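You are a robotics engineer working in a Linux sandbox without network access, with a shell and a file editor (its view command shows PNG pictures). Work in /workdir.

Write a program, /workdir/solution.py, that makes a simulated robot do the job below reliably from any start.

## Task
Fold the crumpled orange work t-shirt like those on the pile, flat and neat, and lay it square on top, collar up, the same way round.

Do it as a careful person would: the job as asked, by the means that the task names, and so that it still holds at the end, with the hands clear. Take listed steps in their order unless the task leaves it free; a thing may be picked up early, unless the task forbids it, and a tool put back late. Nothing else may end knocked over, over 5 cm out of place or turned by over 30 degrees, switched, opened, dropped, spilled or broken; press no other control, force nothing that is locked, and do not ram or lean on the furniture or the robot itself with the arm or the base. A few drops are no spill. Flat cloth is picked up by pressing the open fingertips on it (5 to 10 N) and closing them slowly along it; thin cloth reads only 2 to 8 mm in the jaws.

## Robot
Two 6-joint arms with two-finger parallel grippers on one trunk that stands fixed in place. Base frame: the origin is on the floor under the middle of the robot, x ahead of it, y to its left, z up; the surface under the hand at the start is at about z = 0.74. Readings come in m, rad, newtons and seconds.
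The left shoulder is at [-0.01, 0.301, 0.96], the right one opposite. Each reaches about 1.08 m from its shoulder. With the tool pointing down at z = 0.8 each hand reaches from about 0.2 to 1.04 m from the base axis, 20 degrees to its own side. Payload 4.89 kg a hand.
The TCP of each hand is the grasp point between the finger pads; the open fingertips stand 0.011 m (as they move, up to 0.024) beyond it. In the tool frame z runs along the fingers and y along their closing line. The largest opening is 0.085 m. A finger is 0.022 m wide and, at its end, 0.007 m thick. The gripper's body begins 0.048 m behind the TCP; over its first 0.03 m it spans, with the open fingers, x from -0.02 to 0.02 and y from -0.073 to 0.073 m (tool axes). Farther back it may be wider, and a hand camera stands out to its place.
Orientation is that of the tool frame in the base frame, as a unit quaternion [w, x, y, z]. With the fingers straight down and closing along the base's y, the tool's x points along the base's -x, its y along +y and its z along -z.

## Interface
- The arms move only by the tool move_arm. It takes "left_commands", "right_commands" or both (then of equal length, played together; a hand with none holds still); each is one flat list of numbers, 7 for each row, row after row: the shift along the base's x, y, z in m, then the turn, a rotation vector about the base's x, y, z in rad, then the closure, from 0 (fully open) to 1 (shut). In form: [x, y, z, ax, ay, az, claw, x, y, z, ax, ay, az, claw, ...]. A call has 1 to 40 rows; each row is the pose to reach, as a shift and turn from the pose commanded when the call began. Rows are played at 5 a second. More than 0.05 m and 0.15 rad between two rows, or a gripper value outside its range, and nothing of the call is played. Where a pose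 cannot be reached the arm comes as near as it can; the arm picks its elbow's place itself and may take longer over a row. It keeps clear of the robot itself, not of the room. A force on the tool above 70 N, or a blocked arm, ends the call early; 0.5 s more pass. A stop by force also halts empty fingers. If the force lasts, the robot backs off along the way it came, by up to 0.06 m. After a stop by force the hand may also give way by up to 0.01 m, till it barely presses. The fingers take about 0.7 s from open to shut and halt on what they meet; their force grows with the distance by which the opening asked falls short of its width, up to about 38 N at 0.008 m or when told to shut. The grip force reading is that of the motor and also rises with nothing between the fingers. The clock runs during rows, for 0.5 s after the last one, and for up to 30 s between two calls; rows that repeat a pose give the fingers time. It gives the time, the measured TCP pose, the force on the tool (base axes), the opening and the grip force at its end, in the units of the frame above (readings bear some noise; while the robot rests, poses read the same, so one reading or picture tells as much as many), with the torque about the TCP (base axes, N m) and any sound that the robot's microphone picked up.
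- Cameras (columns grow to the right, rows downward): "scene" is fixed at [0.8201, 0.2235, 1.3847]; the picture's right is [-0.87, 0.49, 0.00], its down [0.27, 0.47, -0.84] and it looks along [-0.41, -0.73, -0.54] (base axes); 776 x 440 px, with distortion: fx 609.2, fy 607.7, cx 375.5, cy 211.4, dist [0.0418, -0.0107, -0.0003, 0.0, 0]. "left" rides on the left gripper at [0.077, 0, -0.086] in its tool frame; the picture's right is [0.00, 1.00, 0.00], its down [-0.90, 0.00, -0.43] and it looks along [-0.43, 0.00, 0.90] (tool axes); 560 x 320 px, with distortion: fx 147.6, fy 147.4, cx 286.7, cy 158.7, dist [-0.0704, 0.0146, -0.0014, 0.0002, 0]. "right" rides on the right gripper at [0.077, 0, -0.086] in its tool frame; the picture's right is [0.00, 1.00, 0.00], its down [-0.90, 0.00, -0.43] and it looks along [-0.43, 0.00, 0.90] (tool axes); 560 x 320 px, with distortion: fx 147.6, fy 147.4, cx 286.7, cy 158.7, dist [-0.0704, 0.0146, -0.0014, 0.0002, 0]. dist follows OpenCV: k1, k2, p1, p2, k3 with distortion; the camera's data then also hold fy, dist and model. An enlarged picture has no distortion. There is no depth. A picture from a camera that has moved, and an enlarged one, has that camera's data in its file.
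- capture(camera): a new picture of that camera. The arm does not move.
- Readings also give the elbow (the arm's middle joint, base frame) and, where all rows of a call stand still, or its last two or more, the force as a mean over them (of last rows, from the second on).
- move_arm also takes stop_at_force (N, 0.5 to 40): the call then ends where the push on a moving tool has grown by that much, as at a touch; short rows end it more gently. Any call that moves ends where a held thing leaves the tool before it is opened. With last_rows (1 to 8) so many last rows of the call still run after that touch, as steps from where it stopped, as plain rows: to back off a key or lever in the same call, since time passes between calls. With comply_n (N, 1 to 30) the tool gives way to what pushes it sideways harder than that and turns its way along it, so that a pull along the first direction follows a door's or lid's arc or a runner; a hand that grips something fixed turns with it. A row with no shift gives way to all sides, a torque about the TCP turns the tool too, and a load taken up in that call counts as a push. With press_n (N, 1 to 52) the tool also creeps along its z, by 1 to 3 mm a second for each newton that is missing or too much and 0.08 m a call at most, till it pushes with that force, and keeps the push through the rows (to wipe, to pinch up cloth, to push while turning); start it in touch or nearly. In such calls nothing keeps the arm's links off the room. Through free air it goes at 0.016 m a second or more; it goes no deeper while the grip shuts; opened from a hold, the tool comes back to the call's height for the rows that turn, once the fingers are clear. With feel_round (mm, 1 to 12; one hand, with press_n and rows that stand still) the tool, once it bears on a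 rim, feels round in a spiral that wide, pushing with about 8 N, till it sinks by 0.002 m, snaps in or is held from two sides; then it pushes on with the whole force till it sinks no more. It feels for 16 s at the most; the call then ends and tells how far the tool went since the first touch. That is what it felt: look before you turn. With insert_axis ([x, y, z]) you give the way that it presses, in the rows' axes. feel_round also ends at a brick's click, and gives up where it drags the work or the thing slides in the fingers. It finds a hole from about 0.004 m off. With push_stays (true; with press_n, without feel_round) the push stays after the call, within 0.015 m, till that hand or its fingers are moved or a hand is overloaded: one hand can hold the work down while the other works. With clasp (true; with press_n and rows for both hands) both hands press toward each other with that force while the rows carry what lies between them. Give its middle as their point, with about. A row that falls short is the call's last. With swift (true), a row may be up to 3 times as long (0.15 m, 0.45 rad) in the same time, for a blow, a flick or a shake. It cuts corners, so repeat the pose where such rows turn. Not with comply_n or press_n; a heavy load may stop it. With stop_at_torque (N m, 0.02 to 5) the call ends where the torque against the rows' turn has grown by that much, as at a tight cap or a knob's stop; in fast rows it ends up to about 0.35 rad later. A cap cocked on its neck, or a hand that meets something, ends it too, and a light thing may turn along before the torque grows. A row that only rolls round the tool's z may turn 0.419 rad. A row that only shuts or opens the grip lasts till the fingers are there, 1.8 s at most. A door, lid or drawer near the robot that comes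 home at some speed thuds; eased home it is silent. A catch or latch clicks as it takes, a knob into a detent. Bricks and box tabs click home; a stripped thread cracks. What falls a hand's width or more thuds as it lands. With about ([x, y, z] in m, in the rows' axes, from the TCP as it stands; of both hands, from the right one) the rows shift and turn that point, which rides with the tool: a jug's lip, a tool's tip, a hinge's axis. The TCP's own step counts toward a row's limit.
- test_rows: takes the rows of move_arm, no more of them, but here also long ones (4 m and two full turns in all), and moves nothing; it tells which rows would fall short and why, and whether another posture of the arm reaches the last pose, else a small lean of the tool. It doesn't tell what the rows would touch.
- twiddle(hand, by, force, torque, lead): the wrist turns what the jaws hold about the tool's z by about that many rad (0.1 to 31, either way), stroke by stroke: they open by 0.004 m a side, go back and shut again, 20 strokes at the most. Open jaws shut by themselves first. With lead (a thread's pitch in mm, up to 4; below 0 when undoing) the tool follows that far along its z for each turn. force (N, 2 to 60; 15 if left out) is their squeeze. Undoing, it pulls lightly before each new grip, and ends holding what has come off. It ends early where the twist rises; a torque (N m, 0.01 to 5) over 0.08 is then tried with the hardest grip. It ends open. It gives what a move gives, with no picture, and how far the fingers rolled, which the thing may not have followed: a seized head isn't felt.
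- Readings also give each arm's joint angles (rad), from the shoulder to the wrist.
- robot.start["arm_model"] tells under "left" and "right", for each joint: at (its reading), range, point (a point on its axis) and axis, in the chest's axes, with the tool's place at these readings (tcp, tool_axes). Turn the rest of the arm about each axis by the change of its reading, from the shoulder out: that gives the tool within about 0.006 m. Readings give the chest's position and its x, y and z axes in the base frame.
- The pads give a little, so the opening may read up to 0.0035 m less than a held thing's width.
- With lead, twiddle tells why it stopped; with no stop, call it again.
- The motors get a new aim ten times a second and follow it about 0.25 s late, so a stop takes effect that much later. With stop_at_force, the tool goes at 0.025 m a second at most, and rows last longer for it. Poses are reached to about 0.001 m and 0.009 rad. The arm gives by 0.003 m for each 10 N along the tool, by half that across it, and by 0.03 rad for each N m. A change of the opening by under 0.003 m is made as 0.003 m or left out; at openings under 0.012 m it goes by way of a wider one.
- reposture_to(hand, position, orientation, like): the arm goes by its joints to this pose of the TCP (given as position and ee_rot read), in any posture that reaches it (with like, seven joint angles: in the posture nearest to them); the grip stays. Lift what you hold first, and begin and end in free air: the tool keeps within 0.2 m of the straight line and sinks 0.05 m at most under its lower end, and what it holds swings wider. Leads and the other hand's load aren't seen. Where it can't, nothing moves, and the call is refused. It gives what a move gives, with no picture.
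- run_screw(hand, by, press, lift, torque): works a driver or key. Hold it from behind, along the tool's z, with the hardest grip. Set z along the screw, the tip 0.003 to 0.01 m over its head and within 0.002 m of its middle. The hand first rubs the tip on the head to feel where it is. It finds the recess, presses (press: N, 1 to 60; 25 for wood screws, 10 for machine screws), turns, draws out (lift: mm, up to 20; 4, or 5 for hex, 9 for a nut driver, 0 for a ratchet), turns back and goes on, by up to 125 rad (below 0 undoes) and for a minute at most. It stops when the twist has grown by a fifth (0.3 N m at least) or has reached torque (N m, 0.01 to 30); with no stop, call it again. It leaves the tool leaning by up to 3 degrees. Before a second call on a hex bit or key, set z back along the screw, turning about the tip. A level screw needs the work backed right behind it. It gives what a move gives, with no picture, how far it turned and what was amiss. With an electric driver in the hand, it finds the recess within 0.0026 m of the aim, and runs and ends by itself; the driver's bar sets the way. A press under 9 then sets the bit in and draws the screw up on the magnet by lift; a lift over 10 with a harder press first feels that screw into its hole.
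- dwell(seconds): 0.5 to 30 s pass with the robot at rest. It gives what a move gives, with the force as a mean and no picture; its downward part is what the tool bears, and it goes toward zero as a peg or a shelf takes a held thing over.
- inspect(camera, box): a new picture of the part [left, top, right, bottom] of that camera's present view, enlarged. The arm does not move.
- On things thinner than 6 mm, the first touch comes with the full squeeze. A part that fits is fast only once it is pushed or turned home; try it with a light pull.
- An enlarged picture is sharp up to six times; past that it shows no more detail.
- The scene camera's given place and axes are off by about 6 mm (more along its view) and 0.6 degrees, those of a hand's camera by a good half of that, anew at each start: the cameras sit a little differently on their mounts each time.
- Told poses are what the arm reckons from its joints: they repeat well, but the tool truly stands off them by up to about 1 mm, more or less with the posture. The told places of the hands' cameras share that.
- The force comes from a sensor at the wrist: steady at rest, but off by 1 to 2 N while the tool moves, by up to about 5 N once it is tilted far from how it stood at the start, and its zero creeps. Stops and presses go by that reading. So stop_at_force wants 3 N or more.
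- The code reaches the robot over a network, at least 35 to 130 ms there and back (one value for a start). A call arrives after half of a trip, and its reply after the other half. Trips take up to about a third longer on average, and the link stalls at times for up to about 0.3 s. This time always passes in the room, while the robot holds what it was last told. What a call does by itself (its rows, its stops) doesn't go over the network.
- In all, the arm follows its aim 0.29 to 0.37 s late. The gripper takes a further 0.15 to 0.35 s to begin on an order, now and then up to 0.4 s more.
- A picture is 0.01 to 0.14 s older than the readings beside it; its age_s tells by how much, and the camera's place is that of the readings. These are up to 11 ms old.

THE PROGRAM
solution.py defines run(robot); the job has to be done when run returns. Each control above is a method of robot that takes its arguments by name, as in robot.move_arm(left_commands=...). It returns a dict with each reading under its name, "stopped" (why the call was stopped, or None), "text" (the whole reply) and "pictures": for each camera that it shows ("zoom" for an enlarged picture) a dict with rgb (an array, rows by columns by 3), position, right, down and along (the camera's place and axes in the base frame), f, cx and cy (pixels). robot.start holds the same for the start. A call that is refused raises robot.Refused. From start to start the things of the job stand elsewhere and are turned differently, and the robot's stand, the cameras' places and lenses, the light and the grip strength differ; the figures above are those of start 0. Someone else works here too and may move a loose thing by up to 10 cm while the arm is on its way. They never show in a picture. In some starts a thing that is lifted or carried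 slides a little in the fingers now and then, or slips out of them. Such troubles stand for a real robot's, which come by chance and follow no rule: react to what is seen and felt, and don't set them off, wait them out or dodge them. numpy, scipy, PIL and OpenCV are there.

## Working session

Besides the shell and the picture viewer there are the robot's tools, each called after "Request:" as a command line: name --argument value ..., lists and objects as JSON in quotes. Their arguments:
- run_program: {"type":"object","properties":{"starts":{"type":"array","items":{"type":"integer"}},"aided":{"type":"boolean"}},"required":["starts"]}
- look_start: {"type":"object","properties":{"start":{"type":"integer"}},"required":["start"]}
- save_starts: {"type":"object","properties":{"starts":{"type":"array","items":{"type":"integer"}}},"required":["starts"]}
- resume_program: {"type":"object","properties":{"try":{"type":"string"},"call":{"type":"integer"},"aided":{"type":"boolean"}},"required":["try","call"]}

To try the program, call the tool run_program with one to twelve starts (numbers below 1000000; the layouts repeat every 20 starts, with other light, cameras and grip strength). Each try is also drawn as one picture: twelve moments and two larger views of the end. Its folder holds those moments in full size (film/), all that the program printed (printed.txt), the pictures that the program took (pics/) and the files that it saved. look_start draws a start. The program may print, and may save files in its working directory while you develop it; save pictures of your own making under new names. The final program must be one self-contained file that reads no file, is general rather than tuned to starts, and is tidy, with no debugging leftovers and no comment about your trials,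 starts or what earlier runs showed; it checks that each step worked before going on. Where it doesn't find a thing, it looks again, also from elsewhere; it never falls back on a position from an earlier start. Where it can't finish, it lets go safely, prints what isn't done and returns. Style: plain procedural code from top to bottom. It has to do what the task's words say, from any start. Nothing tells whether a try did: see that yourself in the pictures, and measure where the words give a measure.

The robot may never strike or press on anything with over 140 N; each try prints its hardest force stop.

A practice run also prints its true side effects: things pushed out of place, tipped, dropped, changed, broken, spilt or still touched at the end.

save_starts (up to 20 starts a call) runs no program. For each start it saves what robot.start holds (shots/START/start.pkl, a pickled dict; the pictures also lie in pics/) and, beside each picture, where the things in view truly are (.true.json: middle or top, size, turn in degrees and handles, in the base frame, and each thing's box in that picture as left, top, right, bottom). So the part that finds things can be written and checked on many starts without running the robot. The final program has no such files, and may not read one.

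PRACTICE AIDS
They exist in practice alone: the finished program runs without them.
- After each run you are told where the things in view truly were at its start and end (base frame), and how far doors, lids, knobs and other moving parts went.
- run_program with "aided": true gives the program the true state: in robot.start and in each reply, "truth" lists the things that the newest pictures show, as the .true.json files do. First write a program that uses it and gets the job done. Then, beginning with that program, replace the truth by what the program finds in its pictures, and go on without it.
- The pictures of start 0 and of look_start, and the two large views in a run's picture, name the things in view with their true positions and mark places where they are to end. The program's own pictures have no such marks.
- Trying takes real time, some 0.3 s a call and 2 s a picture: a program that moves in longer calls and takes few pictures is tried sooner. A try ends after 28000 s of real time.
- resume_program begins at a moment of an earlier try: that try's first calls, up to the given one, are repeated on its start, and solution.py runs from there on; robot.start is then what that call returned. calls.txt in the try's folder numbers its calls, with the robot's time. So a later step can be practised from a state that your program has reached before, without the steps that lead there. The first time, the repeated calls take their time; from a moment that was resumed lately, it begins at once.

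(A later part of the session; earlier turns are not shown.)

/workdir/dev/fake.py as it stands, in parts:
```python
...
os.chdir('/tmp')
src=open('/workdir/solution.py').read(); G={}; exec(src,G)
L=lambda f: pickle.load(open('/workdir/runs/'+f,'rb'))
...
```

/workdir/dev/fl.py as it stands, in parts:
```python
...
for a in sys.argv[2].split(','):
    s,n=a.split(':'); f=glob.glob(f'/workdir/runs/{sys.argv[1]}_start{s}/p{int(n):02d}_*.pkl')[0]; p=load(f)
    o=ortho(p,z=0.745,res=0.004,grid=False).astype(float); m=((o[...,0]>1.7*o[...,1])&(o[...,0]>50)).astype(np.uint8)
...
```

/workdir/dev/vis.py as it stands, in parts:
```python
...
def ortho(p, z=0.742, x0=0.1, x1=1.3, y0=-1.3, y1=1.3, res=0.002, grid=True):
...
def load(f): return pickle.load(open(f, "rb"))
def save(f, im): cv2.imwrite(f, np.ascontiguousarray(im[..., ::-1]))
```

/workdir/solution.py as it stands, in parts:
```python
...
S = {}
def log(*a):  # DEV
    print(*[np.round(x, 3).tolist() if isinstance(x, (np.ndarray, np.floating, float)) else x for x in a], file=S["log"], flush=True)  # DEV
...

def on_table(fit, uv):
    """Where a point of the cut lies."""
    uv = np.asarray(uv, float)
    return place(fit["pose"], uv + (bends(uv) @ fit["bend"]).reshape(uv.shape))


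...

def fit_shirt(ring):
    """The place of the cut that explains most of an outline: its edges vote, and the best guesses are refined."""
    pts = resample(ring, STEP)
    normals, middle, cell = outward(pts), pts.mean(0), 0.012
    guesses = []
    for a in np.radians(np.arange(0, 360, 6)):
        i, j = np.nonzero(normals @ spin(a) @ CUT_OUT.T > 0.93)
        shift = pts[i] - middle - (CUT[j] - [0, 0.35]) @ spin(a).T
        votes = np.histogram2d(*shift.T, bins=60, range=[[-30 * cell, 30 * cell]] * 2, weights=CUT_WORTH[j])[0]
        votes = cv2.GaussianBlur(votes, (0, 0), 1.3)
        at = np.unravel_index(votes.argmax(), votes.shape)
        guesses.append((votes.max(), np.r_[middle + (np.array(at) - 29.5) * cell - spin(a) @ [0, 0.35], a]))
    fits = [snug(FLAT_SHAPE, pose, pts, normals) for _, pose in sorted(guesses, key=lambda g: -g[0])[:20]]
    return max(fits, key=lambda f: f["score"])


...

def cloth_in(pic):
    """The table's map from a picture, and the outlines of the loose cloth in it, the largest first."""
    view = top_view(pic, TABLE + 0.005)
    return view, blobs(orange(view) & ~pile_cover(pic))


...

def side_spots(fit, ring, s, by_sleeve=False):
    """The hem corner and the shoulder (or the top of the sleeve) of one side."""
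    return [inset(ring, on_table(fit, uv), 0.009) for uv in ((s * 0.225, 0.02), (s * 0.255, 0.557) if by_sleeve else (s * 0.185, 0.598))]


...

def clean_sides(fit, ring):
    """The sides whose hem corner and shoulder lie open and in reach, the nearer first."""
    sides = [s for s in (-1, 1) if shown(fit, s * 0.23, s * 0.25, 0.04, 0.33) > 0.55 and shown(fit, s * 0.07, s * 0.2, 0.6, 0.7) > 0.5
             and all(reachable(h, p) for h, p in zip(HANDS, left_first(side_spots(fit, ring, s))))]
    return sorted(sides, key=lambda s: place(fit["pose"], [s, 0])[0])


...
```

View /workdir/pics/o2.png

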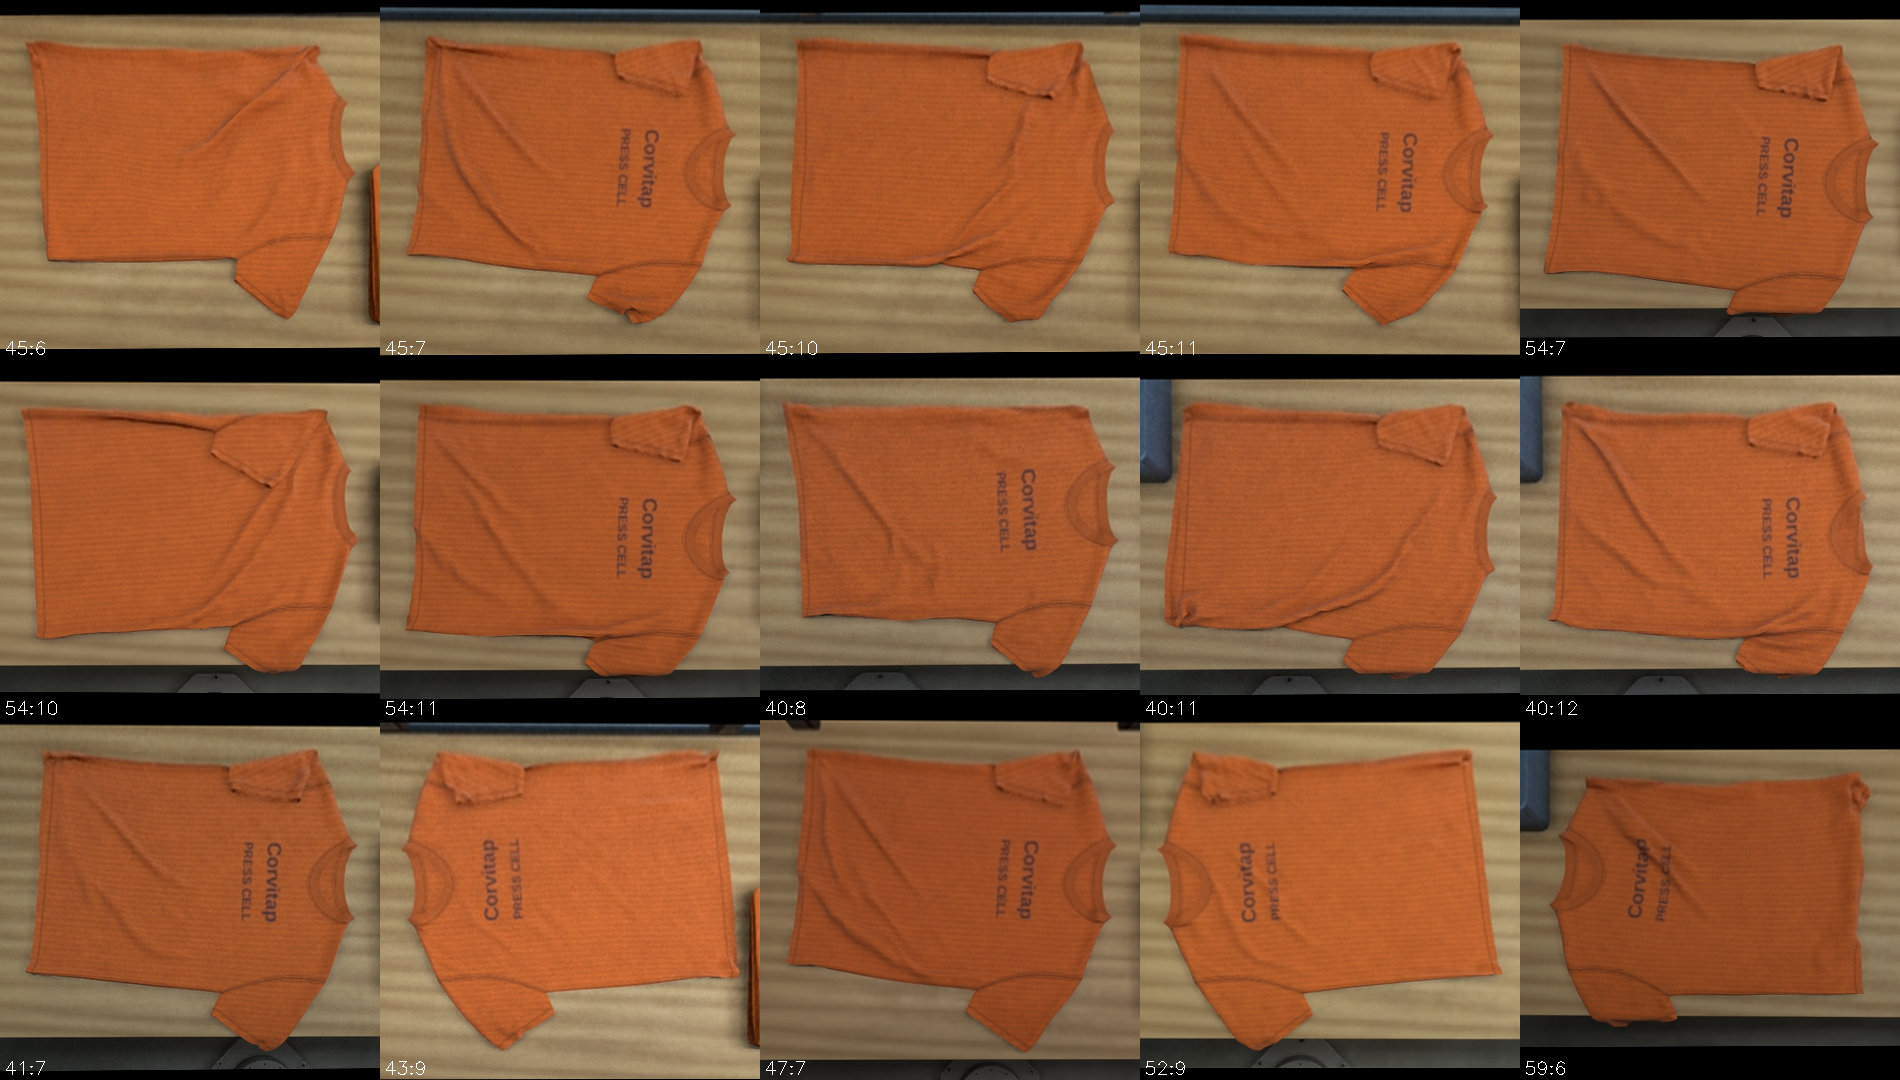

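View /workdir/pics/o1.png

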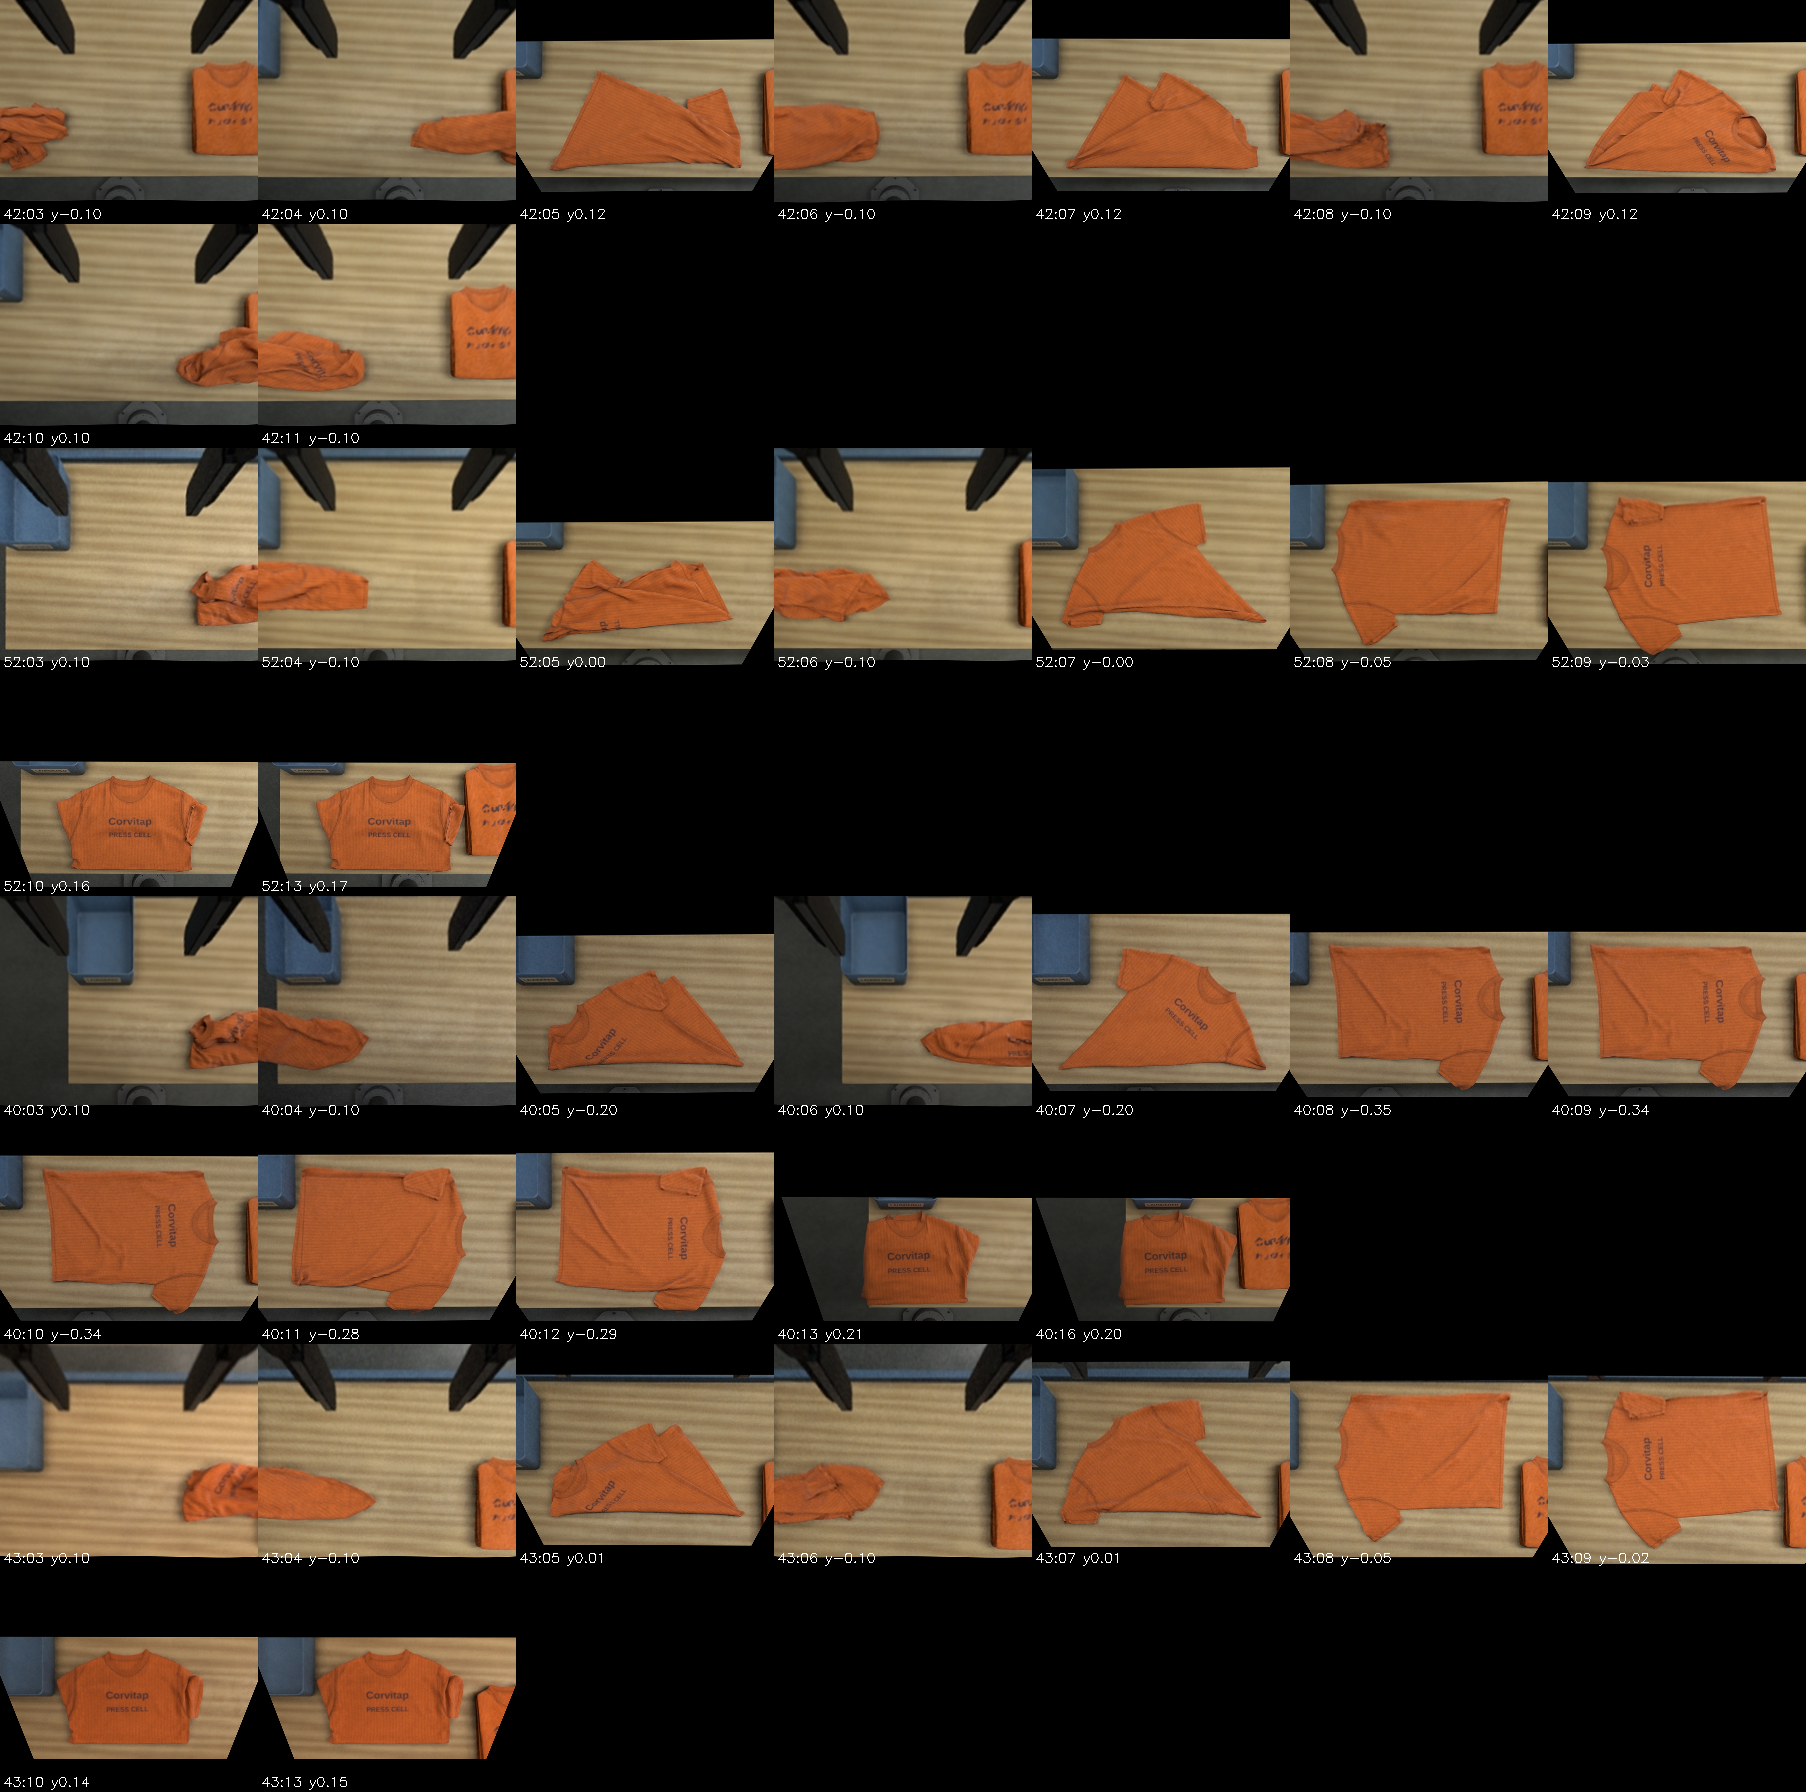

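```bash
cd /workdir/dev && python3 - <<'EOF'
from vis import *
import glob
ims=[]
for n in (5,7,9):
    p=load(glob.glob(f'/workdir/runs/020_start42/p{n:02d}_*.pkl')[0])
    ims.append(ortho(p,z=0.745,x0=0.38,x1=0.92,y0=-0.33,y1=0.57,res=0.0014,grid=False)[:380,:640])
h=[]
for s in (52,47,45):
    p=load(glob.glob(f'/workdir/runs/020_start{s}/p*_hang.pkl')[0]); h.append(cv2.resize(p['rgb'],(640,363)))
r=[]
for s in (52,47,45):
    p=load(glob.glob(f'/workdir/runs/020_start{s}/p*_hangr.pkl')[0]); r.append(cv2.resize(p['rgb'],(640,366)))
save('/workdir/pics/o1.png',np.vstack([np.hstack(ims),np.hstack(h),np.hstack(r)]))
EOF
cd ..; for s in 40 41 43 45 47 50 51 52 54; do grep -E "^\[(pinched|hanging|down)" runs/020_start$s/log.txt | tail -3 | sed -e 's/real.*stop None//' | cut -c1-200; done
```

```text
[pinched]  | l [0.6425, 0.0685, 0.7682] F[-1.6, 0.1, 6.4] w0.005 g18.7 | r [0.386, 0.0625, 0.7678] F[-0.9, -0.6, 7.0] w0.0036 g30.9
[hanging]  | l [0.7087, -0.3285, 1.2939] F[-3.0, 1.5, -4.6] w0.0043 g31.0 | r [0.4556, -0.3634, 1.31] F[0.7, 0.2, -0.3] w0.0036 g30.7
[down]  | l [0.7107, -0.3449, 0.8213] F[-0.8, 1.5, -0.8] w0.0043 g31.0 | r [0.4618, -0.3707, 0.8257] F[-0.8, 0.3, 0.0] w0.0036 g30.4
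[pinched]  | l [0.6755, 0.0854, 0.7691] F[-1.2, 0.5, 6.7] w0.0088 g4.5 | r [0.4186, 0.0881, 0.7682] F[0.1, -0.9, 7.0] w0.0052 g35.6
[hanging]  | l [0.6554, -0.3722, 1.2934] F[-0.3, -0.8, -1.1] w0.0043 g27.4 | r [0.4008, -0.3958, 1.3093] F[2.4, -0.6, -0.3] w0.0043 g36.1
[down]  | l [0.6559, -0.3886, 0.8209] F[1.2, 1.6, 0.6] w0.0041 g26.1 | r [0.4059, -0.4035, 0.8249] F[-0.6, 0.6, 0.6] w0.0041 g36.0
[pinched]  | l [0.6675, 0.0163, 0.7686] F[-0.8, 0.1, 8.0] w0.0067 g27.8 | r [0.4179, 0.0138, 0.7687] F[1.8, 0.3, 6.6] w0.0036 g36.6
[hanging]  | l [0.5474, -0.4369, 1.2956] F[-4.7, -0.8, -1.5] w0.006 g25.0 | r [0.2997, -0.4688, 1.3098] F[2.5, 1.0, -0.2] w0.0036 g37.3
[down]  | l [0.5492, -0.4538, 0.8223] F[-0.7, 1.2, 0.7] w0.0048 g36.4 | r [0.3137, -0.4788, 0.8233] F[1.5, 1.3, 2.3] w0.0036 g37.1
[pinched]  | l [0.6744, 0.0142, 0.7687] F[-0.7, 0.5, 6.8] w0.0049 g41.6 | r [0.4322, 0.0006, 0.7676] F[0.6, -1.5, 6.9] w0.0023 g34.7
[hanging]  | l [0.5374, -0.4331, 1.2958] F[-0.7, -2.0, 0.8] w0.0049 g41.4 | r [0.293, -0.461, 1.3105] F[1.1, -0.6, -0.3] w0.0023 g34.9
[down]  | l [0.537, -0.4506, 0.8216] F[0.0, -0.2, 1.0] w0.0043 g42.0 | r [0.3076, -0.4714, 0.8243] F[-0.3, -1.1, 1.0] w0.0023 g35.7
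[pinched]  | l [0.6773, 0.0527, 0.7677] F[-1.1, -0.1, 6.9] w0.0051 g31.3 | r [0.4222, 0.0505, 0.767] F[0.9, 0.1, 6.6] w0.0045 g35.4
[hanging]  | l [0.6116, -0.3925, 1.296] F[-4.2, 1.5, 0.3] w0.0051 g31.0 | r [0.358, -0.4273, 1.3096] F[1.7, 0.5, -0.7] w0.0045 g33.8
[down]  | l [0.6128, -0.4099, 0.8229] F[-1.2, 1.5, 0.5] w0.0048 g30.3 | r [0.3678, -0.4346, 0.8247] F[0.1, 1.3, 0.3] w0.0045 g34.8
[pinched]  | l [0.7775, 0.2035, 0.7682] F[-0.1, 1.8, 7.0] w0.0048 g26.6 | r [0.5329, 0.2003, 0.7679] F[0.2, 0.1, 6.7] w0.0024 g16.2
[hanging]  | l [0.8354, -0.162, 1.2975] F[-0.7, 2.0, -1.5] w0.0048 g26.3 | r [0.5956, -0.1829, 1.3094] F[2.1, -0.3, -0.2] w0.0024 g16.3
[down]  | l [0.8396, -0.1769, 0.8229] F[0.3, 0.8, 0.1] w0.0048 g26.4 | r [0.6018, -0.1901, 0.8241] F[-0.4, 0.2, 0.9] w0.0024 g16.1
[pinched]  | l [0.6926, 0.0537, 0.769] F[-0.7, 1.1, 6.9] w0.0084 g4.3 | r [0.4346, 0.0525, 0.7686] F[-0.3, 0.3, 6.9] w0.0084 g4.1
[hanging]  | l [0.6619, -0.3606, 1.2947] F[0.2, 0.6, -4.9] w0.0044 g25.7 | r [0.4071, -0.3967, 1.3097] F[2.3, 0.1, -0.7] w0.0036 g20.4
[down]  | l [0.664, -0.3768, 0.822] F[0.5, 1.9, -2.0] w0.0044 g24.3 | r [0.4131, -0.404, 0.8246] F[-0.2, 0.4, 0.8] w0.0036 g20.8
[pinched]  | l [0.5745, 0.0215, 0.7682] F[-1.3, 0.9, 7.1] w0.0036 g18.3 | r [0.3255, 0.0254, 0.7684] F[0.2, 0.6, 7.0] w0.004 g42.2
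[hanging]  | l [0.6436, -0.3732, 1.2963] F[-1.6, 1.0, 0.7] w0.0036 g17.1 | r [0.3972, -0.407, 1.3098] F[2.1, 0.5, -1.0] w0.004 g41.8
[down]  | l [0.6453, -0.39, 0.8232] F[-0.6, 0.8, 0.0] w0.0032 g17.1 | r [0.4033, -0.4144, 0.8258] F[-0.2, 0.9, 0.5] w0.004 g41.2
[pinched]  | l [0.6754, 0.1073, 0.7687] F[-1.1, 1.1, 6.8] w0.0072 g13.2 | r [0.4242, 0.1011, 0.7687] F[0.7, 1.3, 8.4] w0.004 g24.1
[hanging]  | l [0.6934, -0.3291, 1.2959] F[-3.9, -1.0, 0.7] w0.0064 g11.5 | r [0.4455, -0.3583, 1.3087] F[1.9, -0.2, -0.4] w0.0035 g23.6
[down]  | l [0.6948, -0.3446, 0.8218] F[-0.9, 1.3, 0.9] w0.0051 g24.3 | r [0.4513, -0.3661, 0.8243] F[-0.4, 0.9, 1.0] w0.0035 g24.0
```

View /workdir/pics/o1.png

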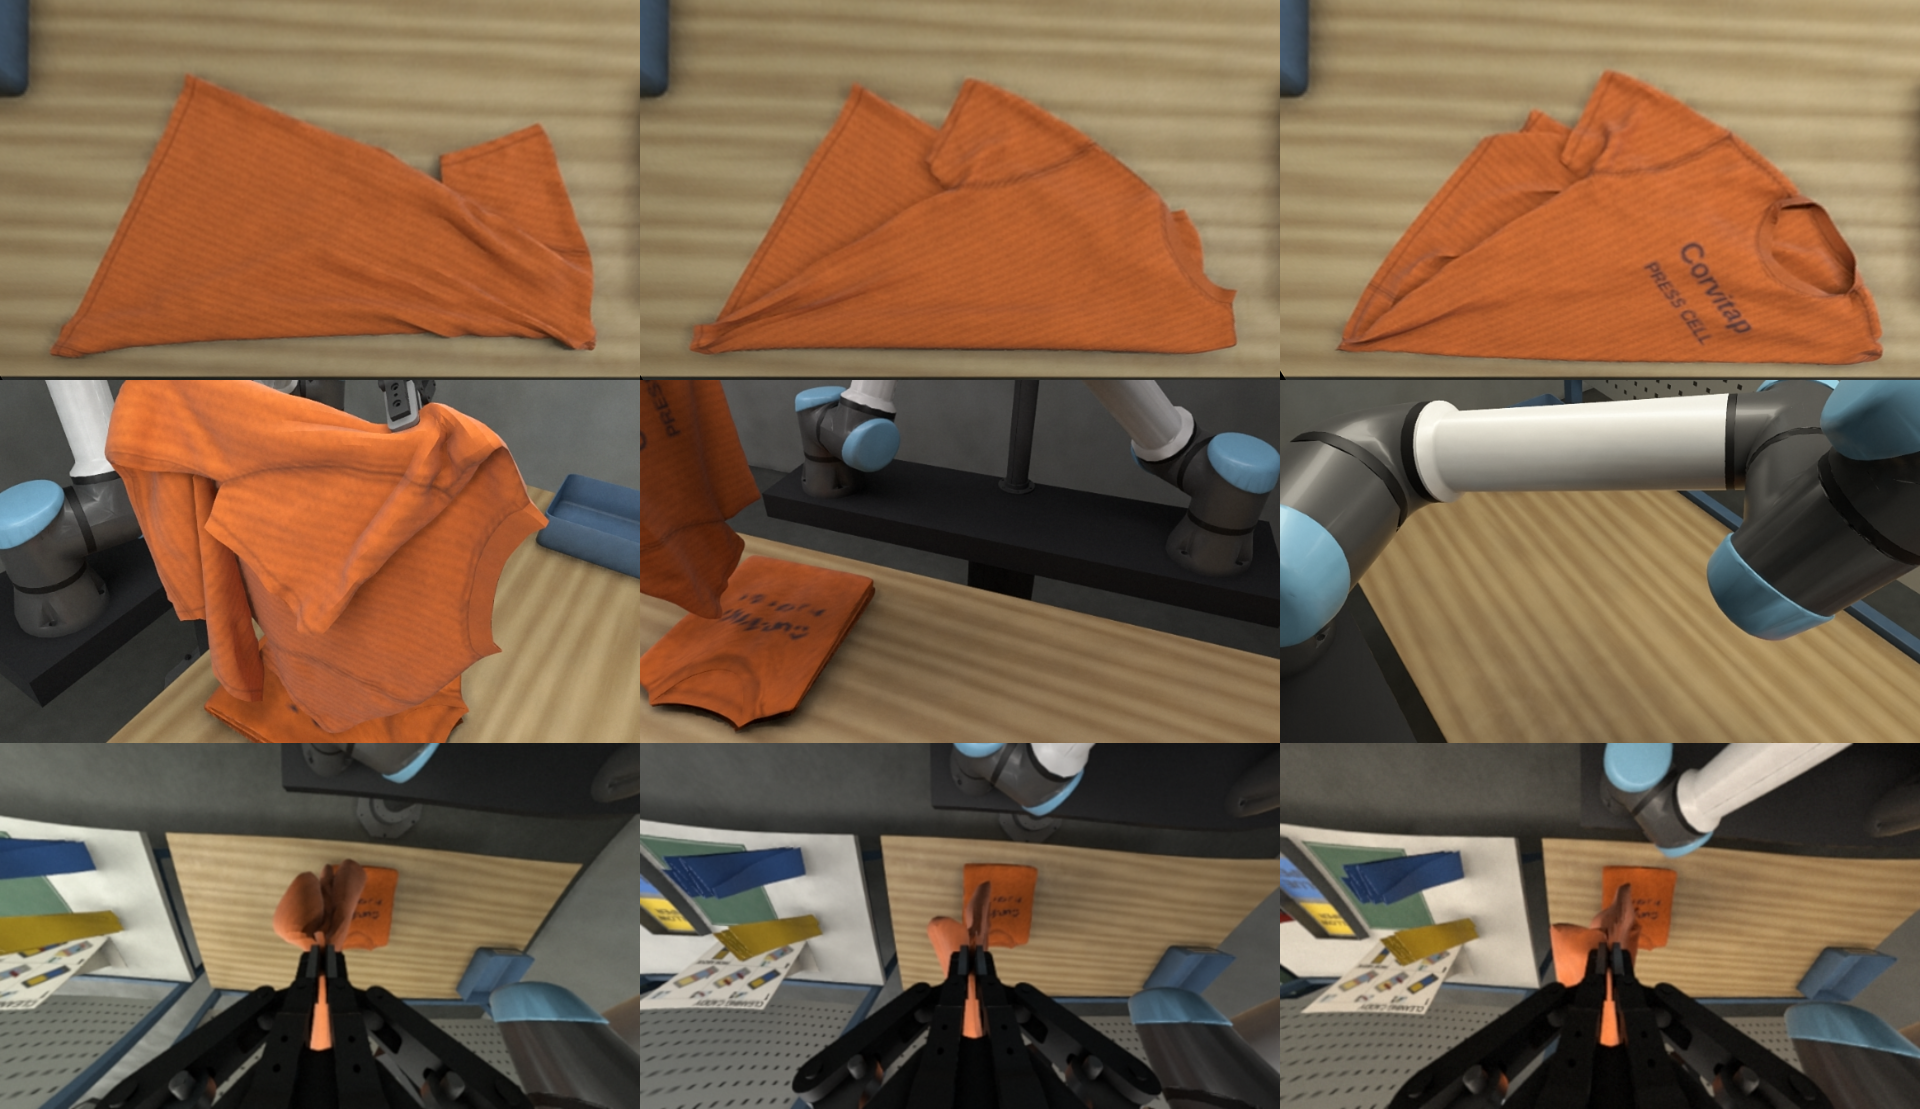

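```bash
cd /workdir && grep -A12 "fit 7 " runs/020_start44/log.txt | cut -c1-250; grep -A9 "fit 6 " runs/020_start59/log.txt | cut -c1-350; sed -n 55,70p runs/020_start44/calls.txt | cut -c1-200; grep -h "pinched" runs/020_*/log.txt | grep -oE "w0\.0[01][0-9]* g[0-9.]+" | sed -e 's/[wg]//g' | sort -n | awk '{printf "%.1f/%.0f ", $1*1000,$2}'
```

```text
  fit 7 [0.666, 0.599, 3.062] score 2.035 area 0.31 print 1 sides [1, -1]
  edges [1.0, 1.0, 1.0, 1.0] lengths [0.623, 0.622] width 0.436
take [0.853, 0.275] [0.419, 0.306] -94.042 -1.0 [[90, 0], [90, 0]]
    ? test left hand would fall short: row 20, 21 (row 20: the arm would meet the other arm; short by 0.021 m and 0.0 rad; another posture of the arm reaches the last pose)
right hand would fall short: row 20, 2
take [0.853, 0.275] [0.419, 0.306] -94.042 0.06 [[90, 0], [75, 0]]
[pinched] real 1460 call 62 clk 191.1 stop None | l [0.8533, 0.2753, 0.7664] F[-0.6, -1.5, 7.2] w0.0083 g2.3 | r [0.431, 0.3019, 0.7664] F[2.7, -0.7, 8.3] w0.0031 g14.5
[LOOK] real 1615 call 70 clk 214.7 stop None | l [0.4109, 0.3132, 1.2886] F[0.1, -0.4, -0.5] w0.084 g0.1 | r [0.4187, -0.6203, 1.1463] F[-0.1, -0.2, 0.1] w0.0853 g0.0
  fit 8 [-0.027, 0.337, 4.322] score 0.722 area 0.064 print 0 sides []
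  edges [0.0, 0.0, 0.0, 0.807] lengths [0.621, 0.619] width 0.033
spot left [0.606, 0.177] -90
    ! stopped stopped in row 2 (left hand): the force on the tool changed by as much as was asked; the commanded pose now lies on the row's line, as far along as the tool got
[pinched] real 1676 call 75 clk 226.4 stop None | l [0.6056, 0.1757, 0.7745] F[-1.3, -0.8, 7.6] w0.0057 g14.3 | r [0.4185, -0.6203, 1.1465] F[0.1, 0.0, 0.0] w0.0853 g0.0
  fit 6 [0.724, -0.384, -0.051] score 1.655 area 0.288 print 1 sides [-1, 1]
  edges [1.0, 1.0, 0.984, 1.0] lengths [0.624, 0.595] width 0.413
take [0.508, 0.204] [0.518, -0.352] 1.03 -1.0 [[90, 0], [90, 0]]
[pinched] real 1234 call 49 clk 149.7 stop None | l [0.508, 0.204, 0.7665] F[-1.2, 0.4, 8.2] w0.0033 g28.0 | r [0.5187, -0.353, 0.766] F[1.3, -1.0, 7.2] w0.007 g3.6
spread -1 over True sleeve True 0.956 -0.132
    ! stopped stopped in row 5 (right hand): the held thing left the tool; the commanded pose is now the measured one
[LOOK] real 1385 call 57 clk 171.9 stop None | l [0.4199, 0.62, 1.1502] F[0.0, -0.3, -0.3] w0.0851 g0.0 | r [0.6175, -0.0141, 1.292] F[-0.2, 0.3, 0.9] w0.0851 g0.0
  fit 7 [0.083, 0.105, 4.406] score 0.635 area 0.064 print 0 sides []
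  edges [0.0, 0.0, 0.0, 0.667] lengths [0.658, 0.626] width 0.03
spot left [0.766, 0.008] -90
55 172.6 s move_arm
56 172.8 s capture
57 173.4 s inspect
58 174.5 s test_rows
59 174.8 s test_rows
60 180.6 s move_arm
61 182.5 s move_arm
62 191.1 s move_arm
63 195.8 s move_arm
64 197.8 s move_arm
65 206.6 s move_arm
66 208.1 s move_arm
67 210.1 s move_arm
68 214.7 s move_arm
69 214.8 s capture
70 215.3 s inspect
1.9/20 1.9/40 1.9/42 1.9/42 2.0/33 2.2/20 2.2/24 2.3/16 2.3/20 2.3/22 2.3/35 2.4/16 2.4/33 2.4/34 2.5/22 2.5/23 2.5/24 2.5/27 2.6/34 2.6/39 2.6/39 2.7/29 2.7/34 2.8/34 2.8/35 2.9/10 2.9/21 2.9/23 2.9/23 2.9/25 2.9/26 2.9/27 2.9/28 2.9/29 2.9/29 2.9/31 2.9/35 2.9/37 2.9/42 2.9/42 2.9/42 2.9/42 2.9/42 2.9/42 3.0/22 3.0/23 3.0/25 3.0/29 3.0/29 3.1/14 3.1/16 3.1/17 3.1/23 3.2/18 3.2/22 3.2/27 3.2/27 3.2/28 3.2/29 3.2/29 3.2/29 3.2/30 3.2/31 3.2/32 3.2/33 3.2/36 3.2/36 3.2/38 3.2/38 3.2/39 3.2/39 3.2/39 3.2/39 3.2/39 3.2/42 3.2/42 3.2/9 3.3/28 3.3/28 3.3/28 3.3/34 3.3/34 3.4/29 3.5/18 3.6/18 3.6/23 3.6/25 3.6/26 3.6/31 3.6/31 3.6/33 3.6/33 3.6/37 3.7/28 3.9/3 3.9/33 4.0/19 4.0/24 4.0/24 4.0/36 4.0/42 4.0/42 4.0/6 4.1/27 4.1/28 4.1/28 4.1/5 4.2/25 4.2/5 4.3/30 4.4/13 4.4/4 4.5/35 4.5/7 4.6/7 4.8/27 4.8/4 4.8/4 4.8/6 4.9/42 5.0/19 5.1/31 5.1/5 5.2/36 5.3/6 5.6/21 5.7/14 5.8/2 6.0/4 6.0/4 6.4/14 6.5/3 6.5/4 6.7/10 6.7/28 6.8/4 6.9/4 6.9/7 7.0/4 7.0/36 7.0/4 7.1/17 7.2/13 7.2/3 7.2/4 7.3/3 7.6/3 7.6/36 7.7/4 7.8/6 8.0/4 8.3/2 8.3/3 8.4/4 8.4/4 8.7/5 8.8/2 8.8/4 9.7/28 10.5/34 10.6/28 10.8/36 10.8/39 11.2/21 11.5/25 12.0/21 12.0/23 12.1/40 
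```

```bash
cd /workdir/dev && cat > t_fit2.py <<'EOF'
import glob,re,os,pickle,sys
from vis import *
G={}; exec(open('/workdir/solution.py').read(),G); S=G['S']; G['log']=lambda *a:0
out=[]
for d in sorted(glob.glob('/workdir/runs/017_*')+glob.glob('/workdir/runs/02*_*')):
    L=open(d+'/log.txt').read()
    m=re.search(r'survey (\[.*?\]) (\S+) (\[.*?\])',L)
    if not m: print(d,'no survey'); continue
    S['pile']=np.array(eval(m[1])); S['front']=float(m[2]); S['bin']=np.array(eval(m[3]))
    for n,sc,A in re.findall(r'fit (\d+) \[.*?\] score (\S+) area (\S+)',L):
        if float(A)<0.14 or float(sc)>1.35: continue
        f=glob.glob(d+f'/p{int(n):02d}_*.pkl')[0]; p=load(f)
        view,rs=G['cloth_in'](p); ring=rs[0]; fit=G['fit_shirt'](ring); sides=G['clean_sides'](fit,ring)
        im=np.clip(view,0,255).astype(np.uint8).copy()
        for q in G['to_cell'](G['on_table'](fit,G['CUT'])): cv2.circle(im,tuple(int(v) for v in q),1,(0,255,0))
        for s in sides:
            for q in G['to_cell'](np.array(G['side_spots'](fit,ring,s))): cv2.circle(im,tuple(int(v) for v in q),7,(0,0,255),2)
        c=G['to_cell']((ring.min(0)+ring.max(0))/2).astype(int); im=np.pad(im,((200,200),(300,300),(0,0)))[c[1]+40:c[1]+360,c[0]+60:c[0]+540]
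        im=cv2.resize(im,(384,256),interpolation=cv2.INTER_AREA); cv2.putText(im,f"{d[-12:]}:{n} s{fit['score']:.2f} A{A} {sides}",(2,250),0,0.5,(255,255,255)); out.append(im)
out+=[np.zeros_like(out[0])]*(-len(out)%5)
save('/workdir/pics/o1.png',np.vstack([np.hstack(out[i:i+5]) for i in range(0,len(out),5)]))
EOF
python3 t_fit2.py
```

```text
(no output)
```

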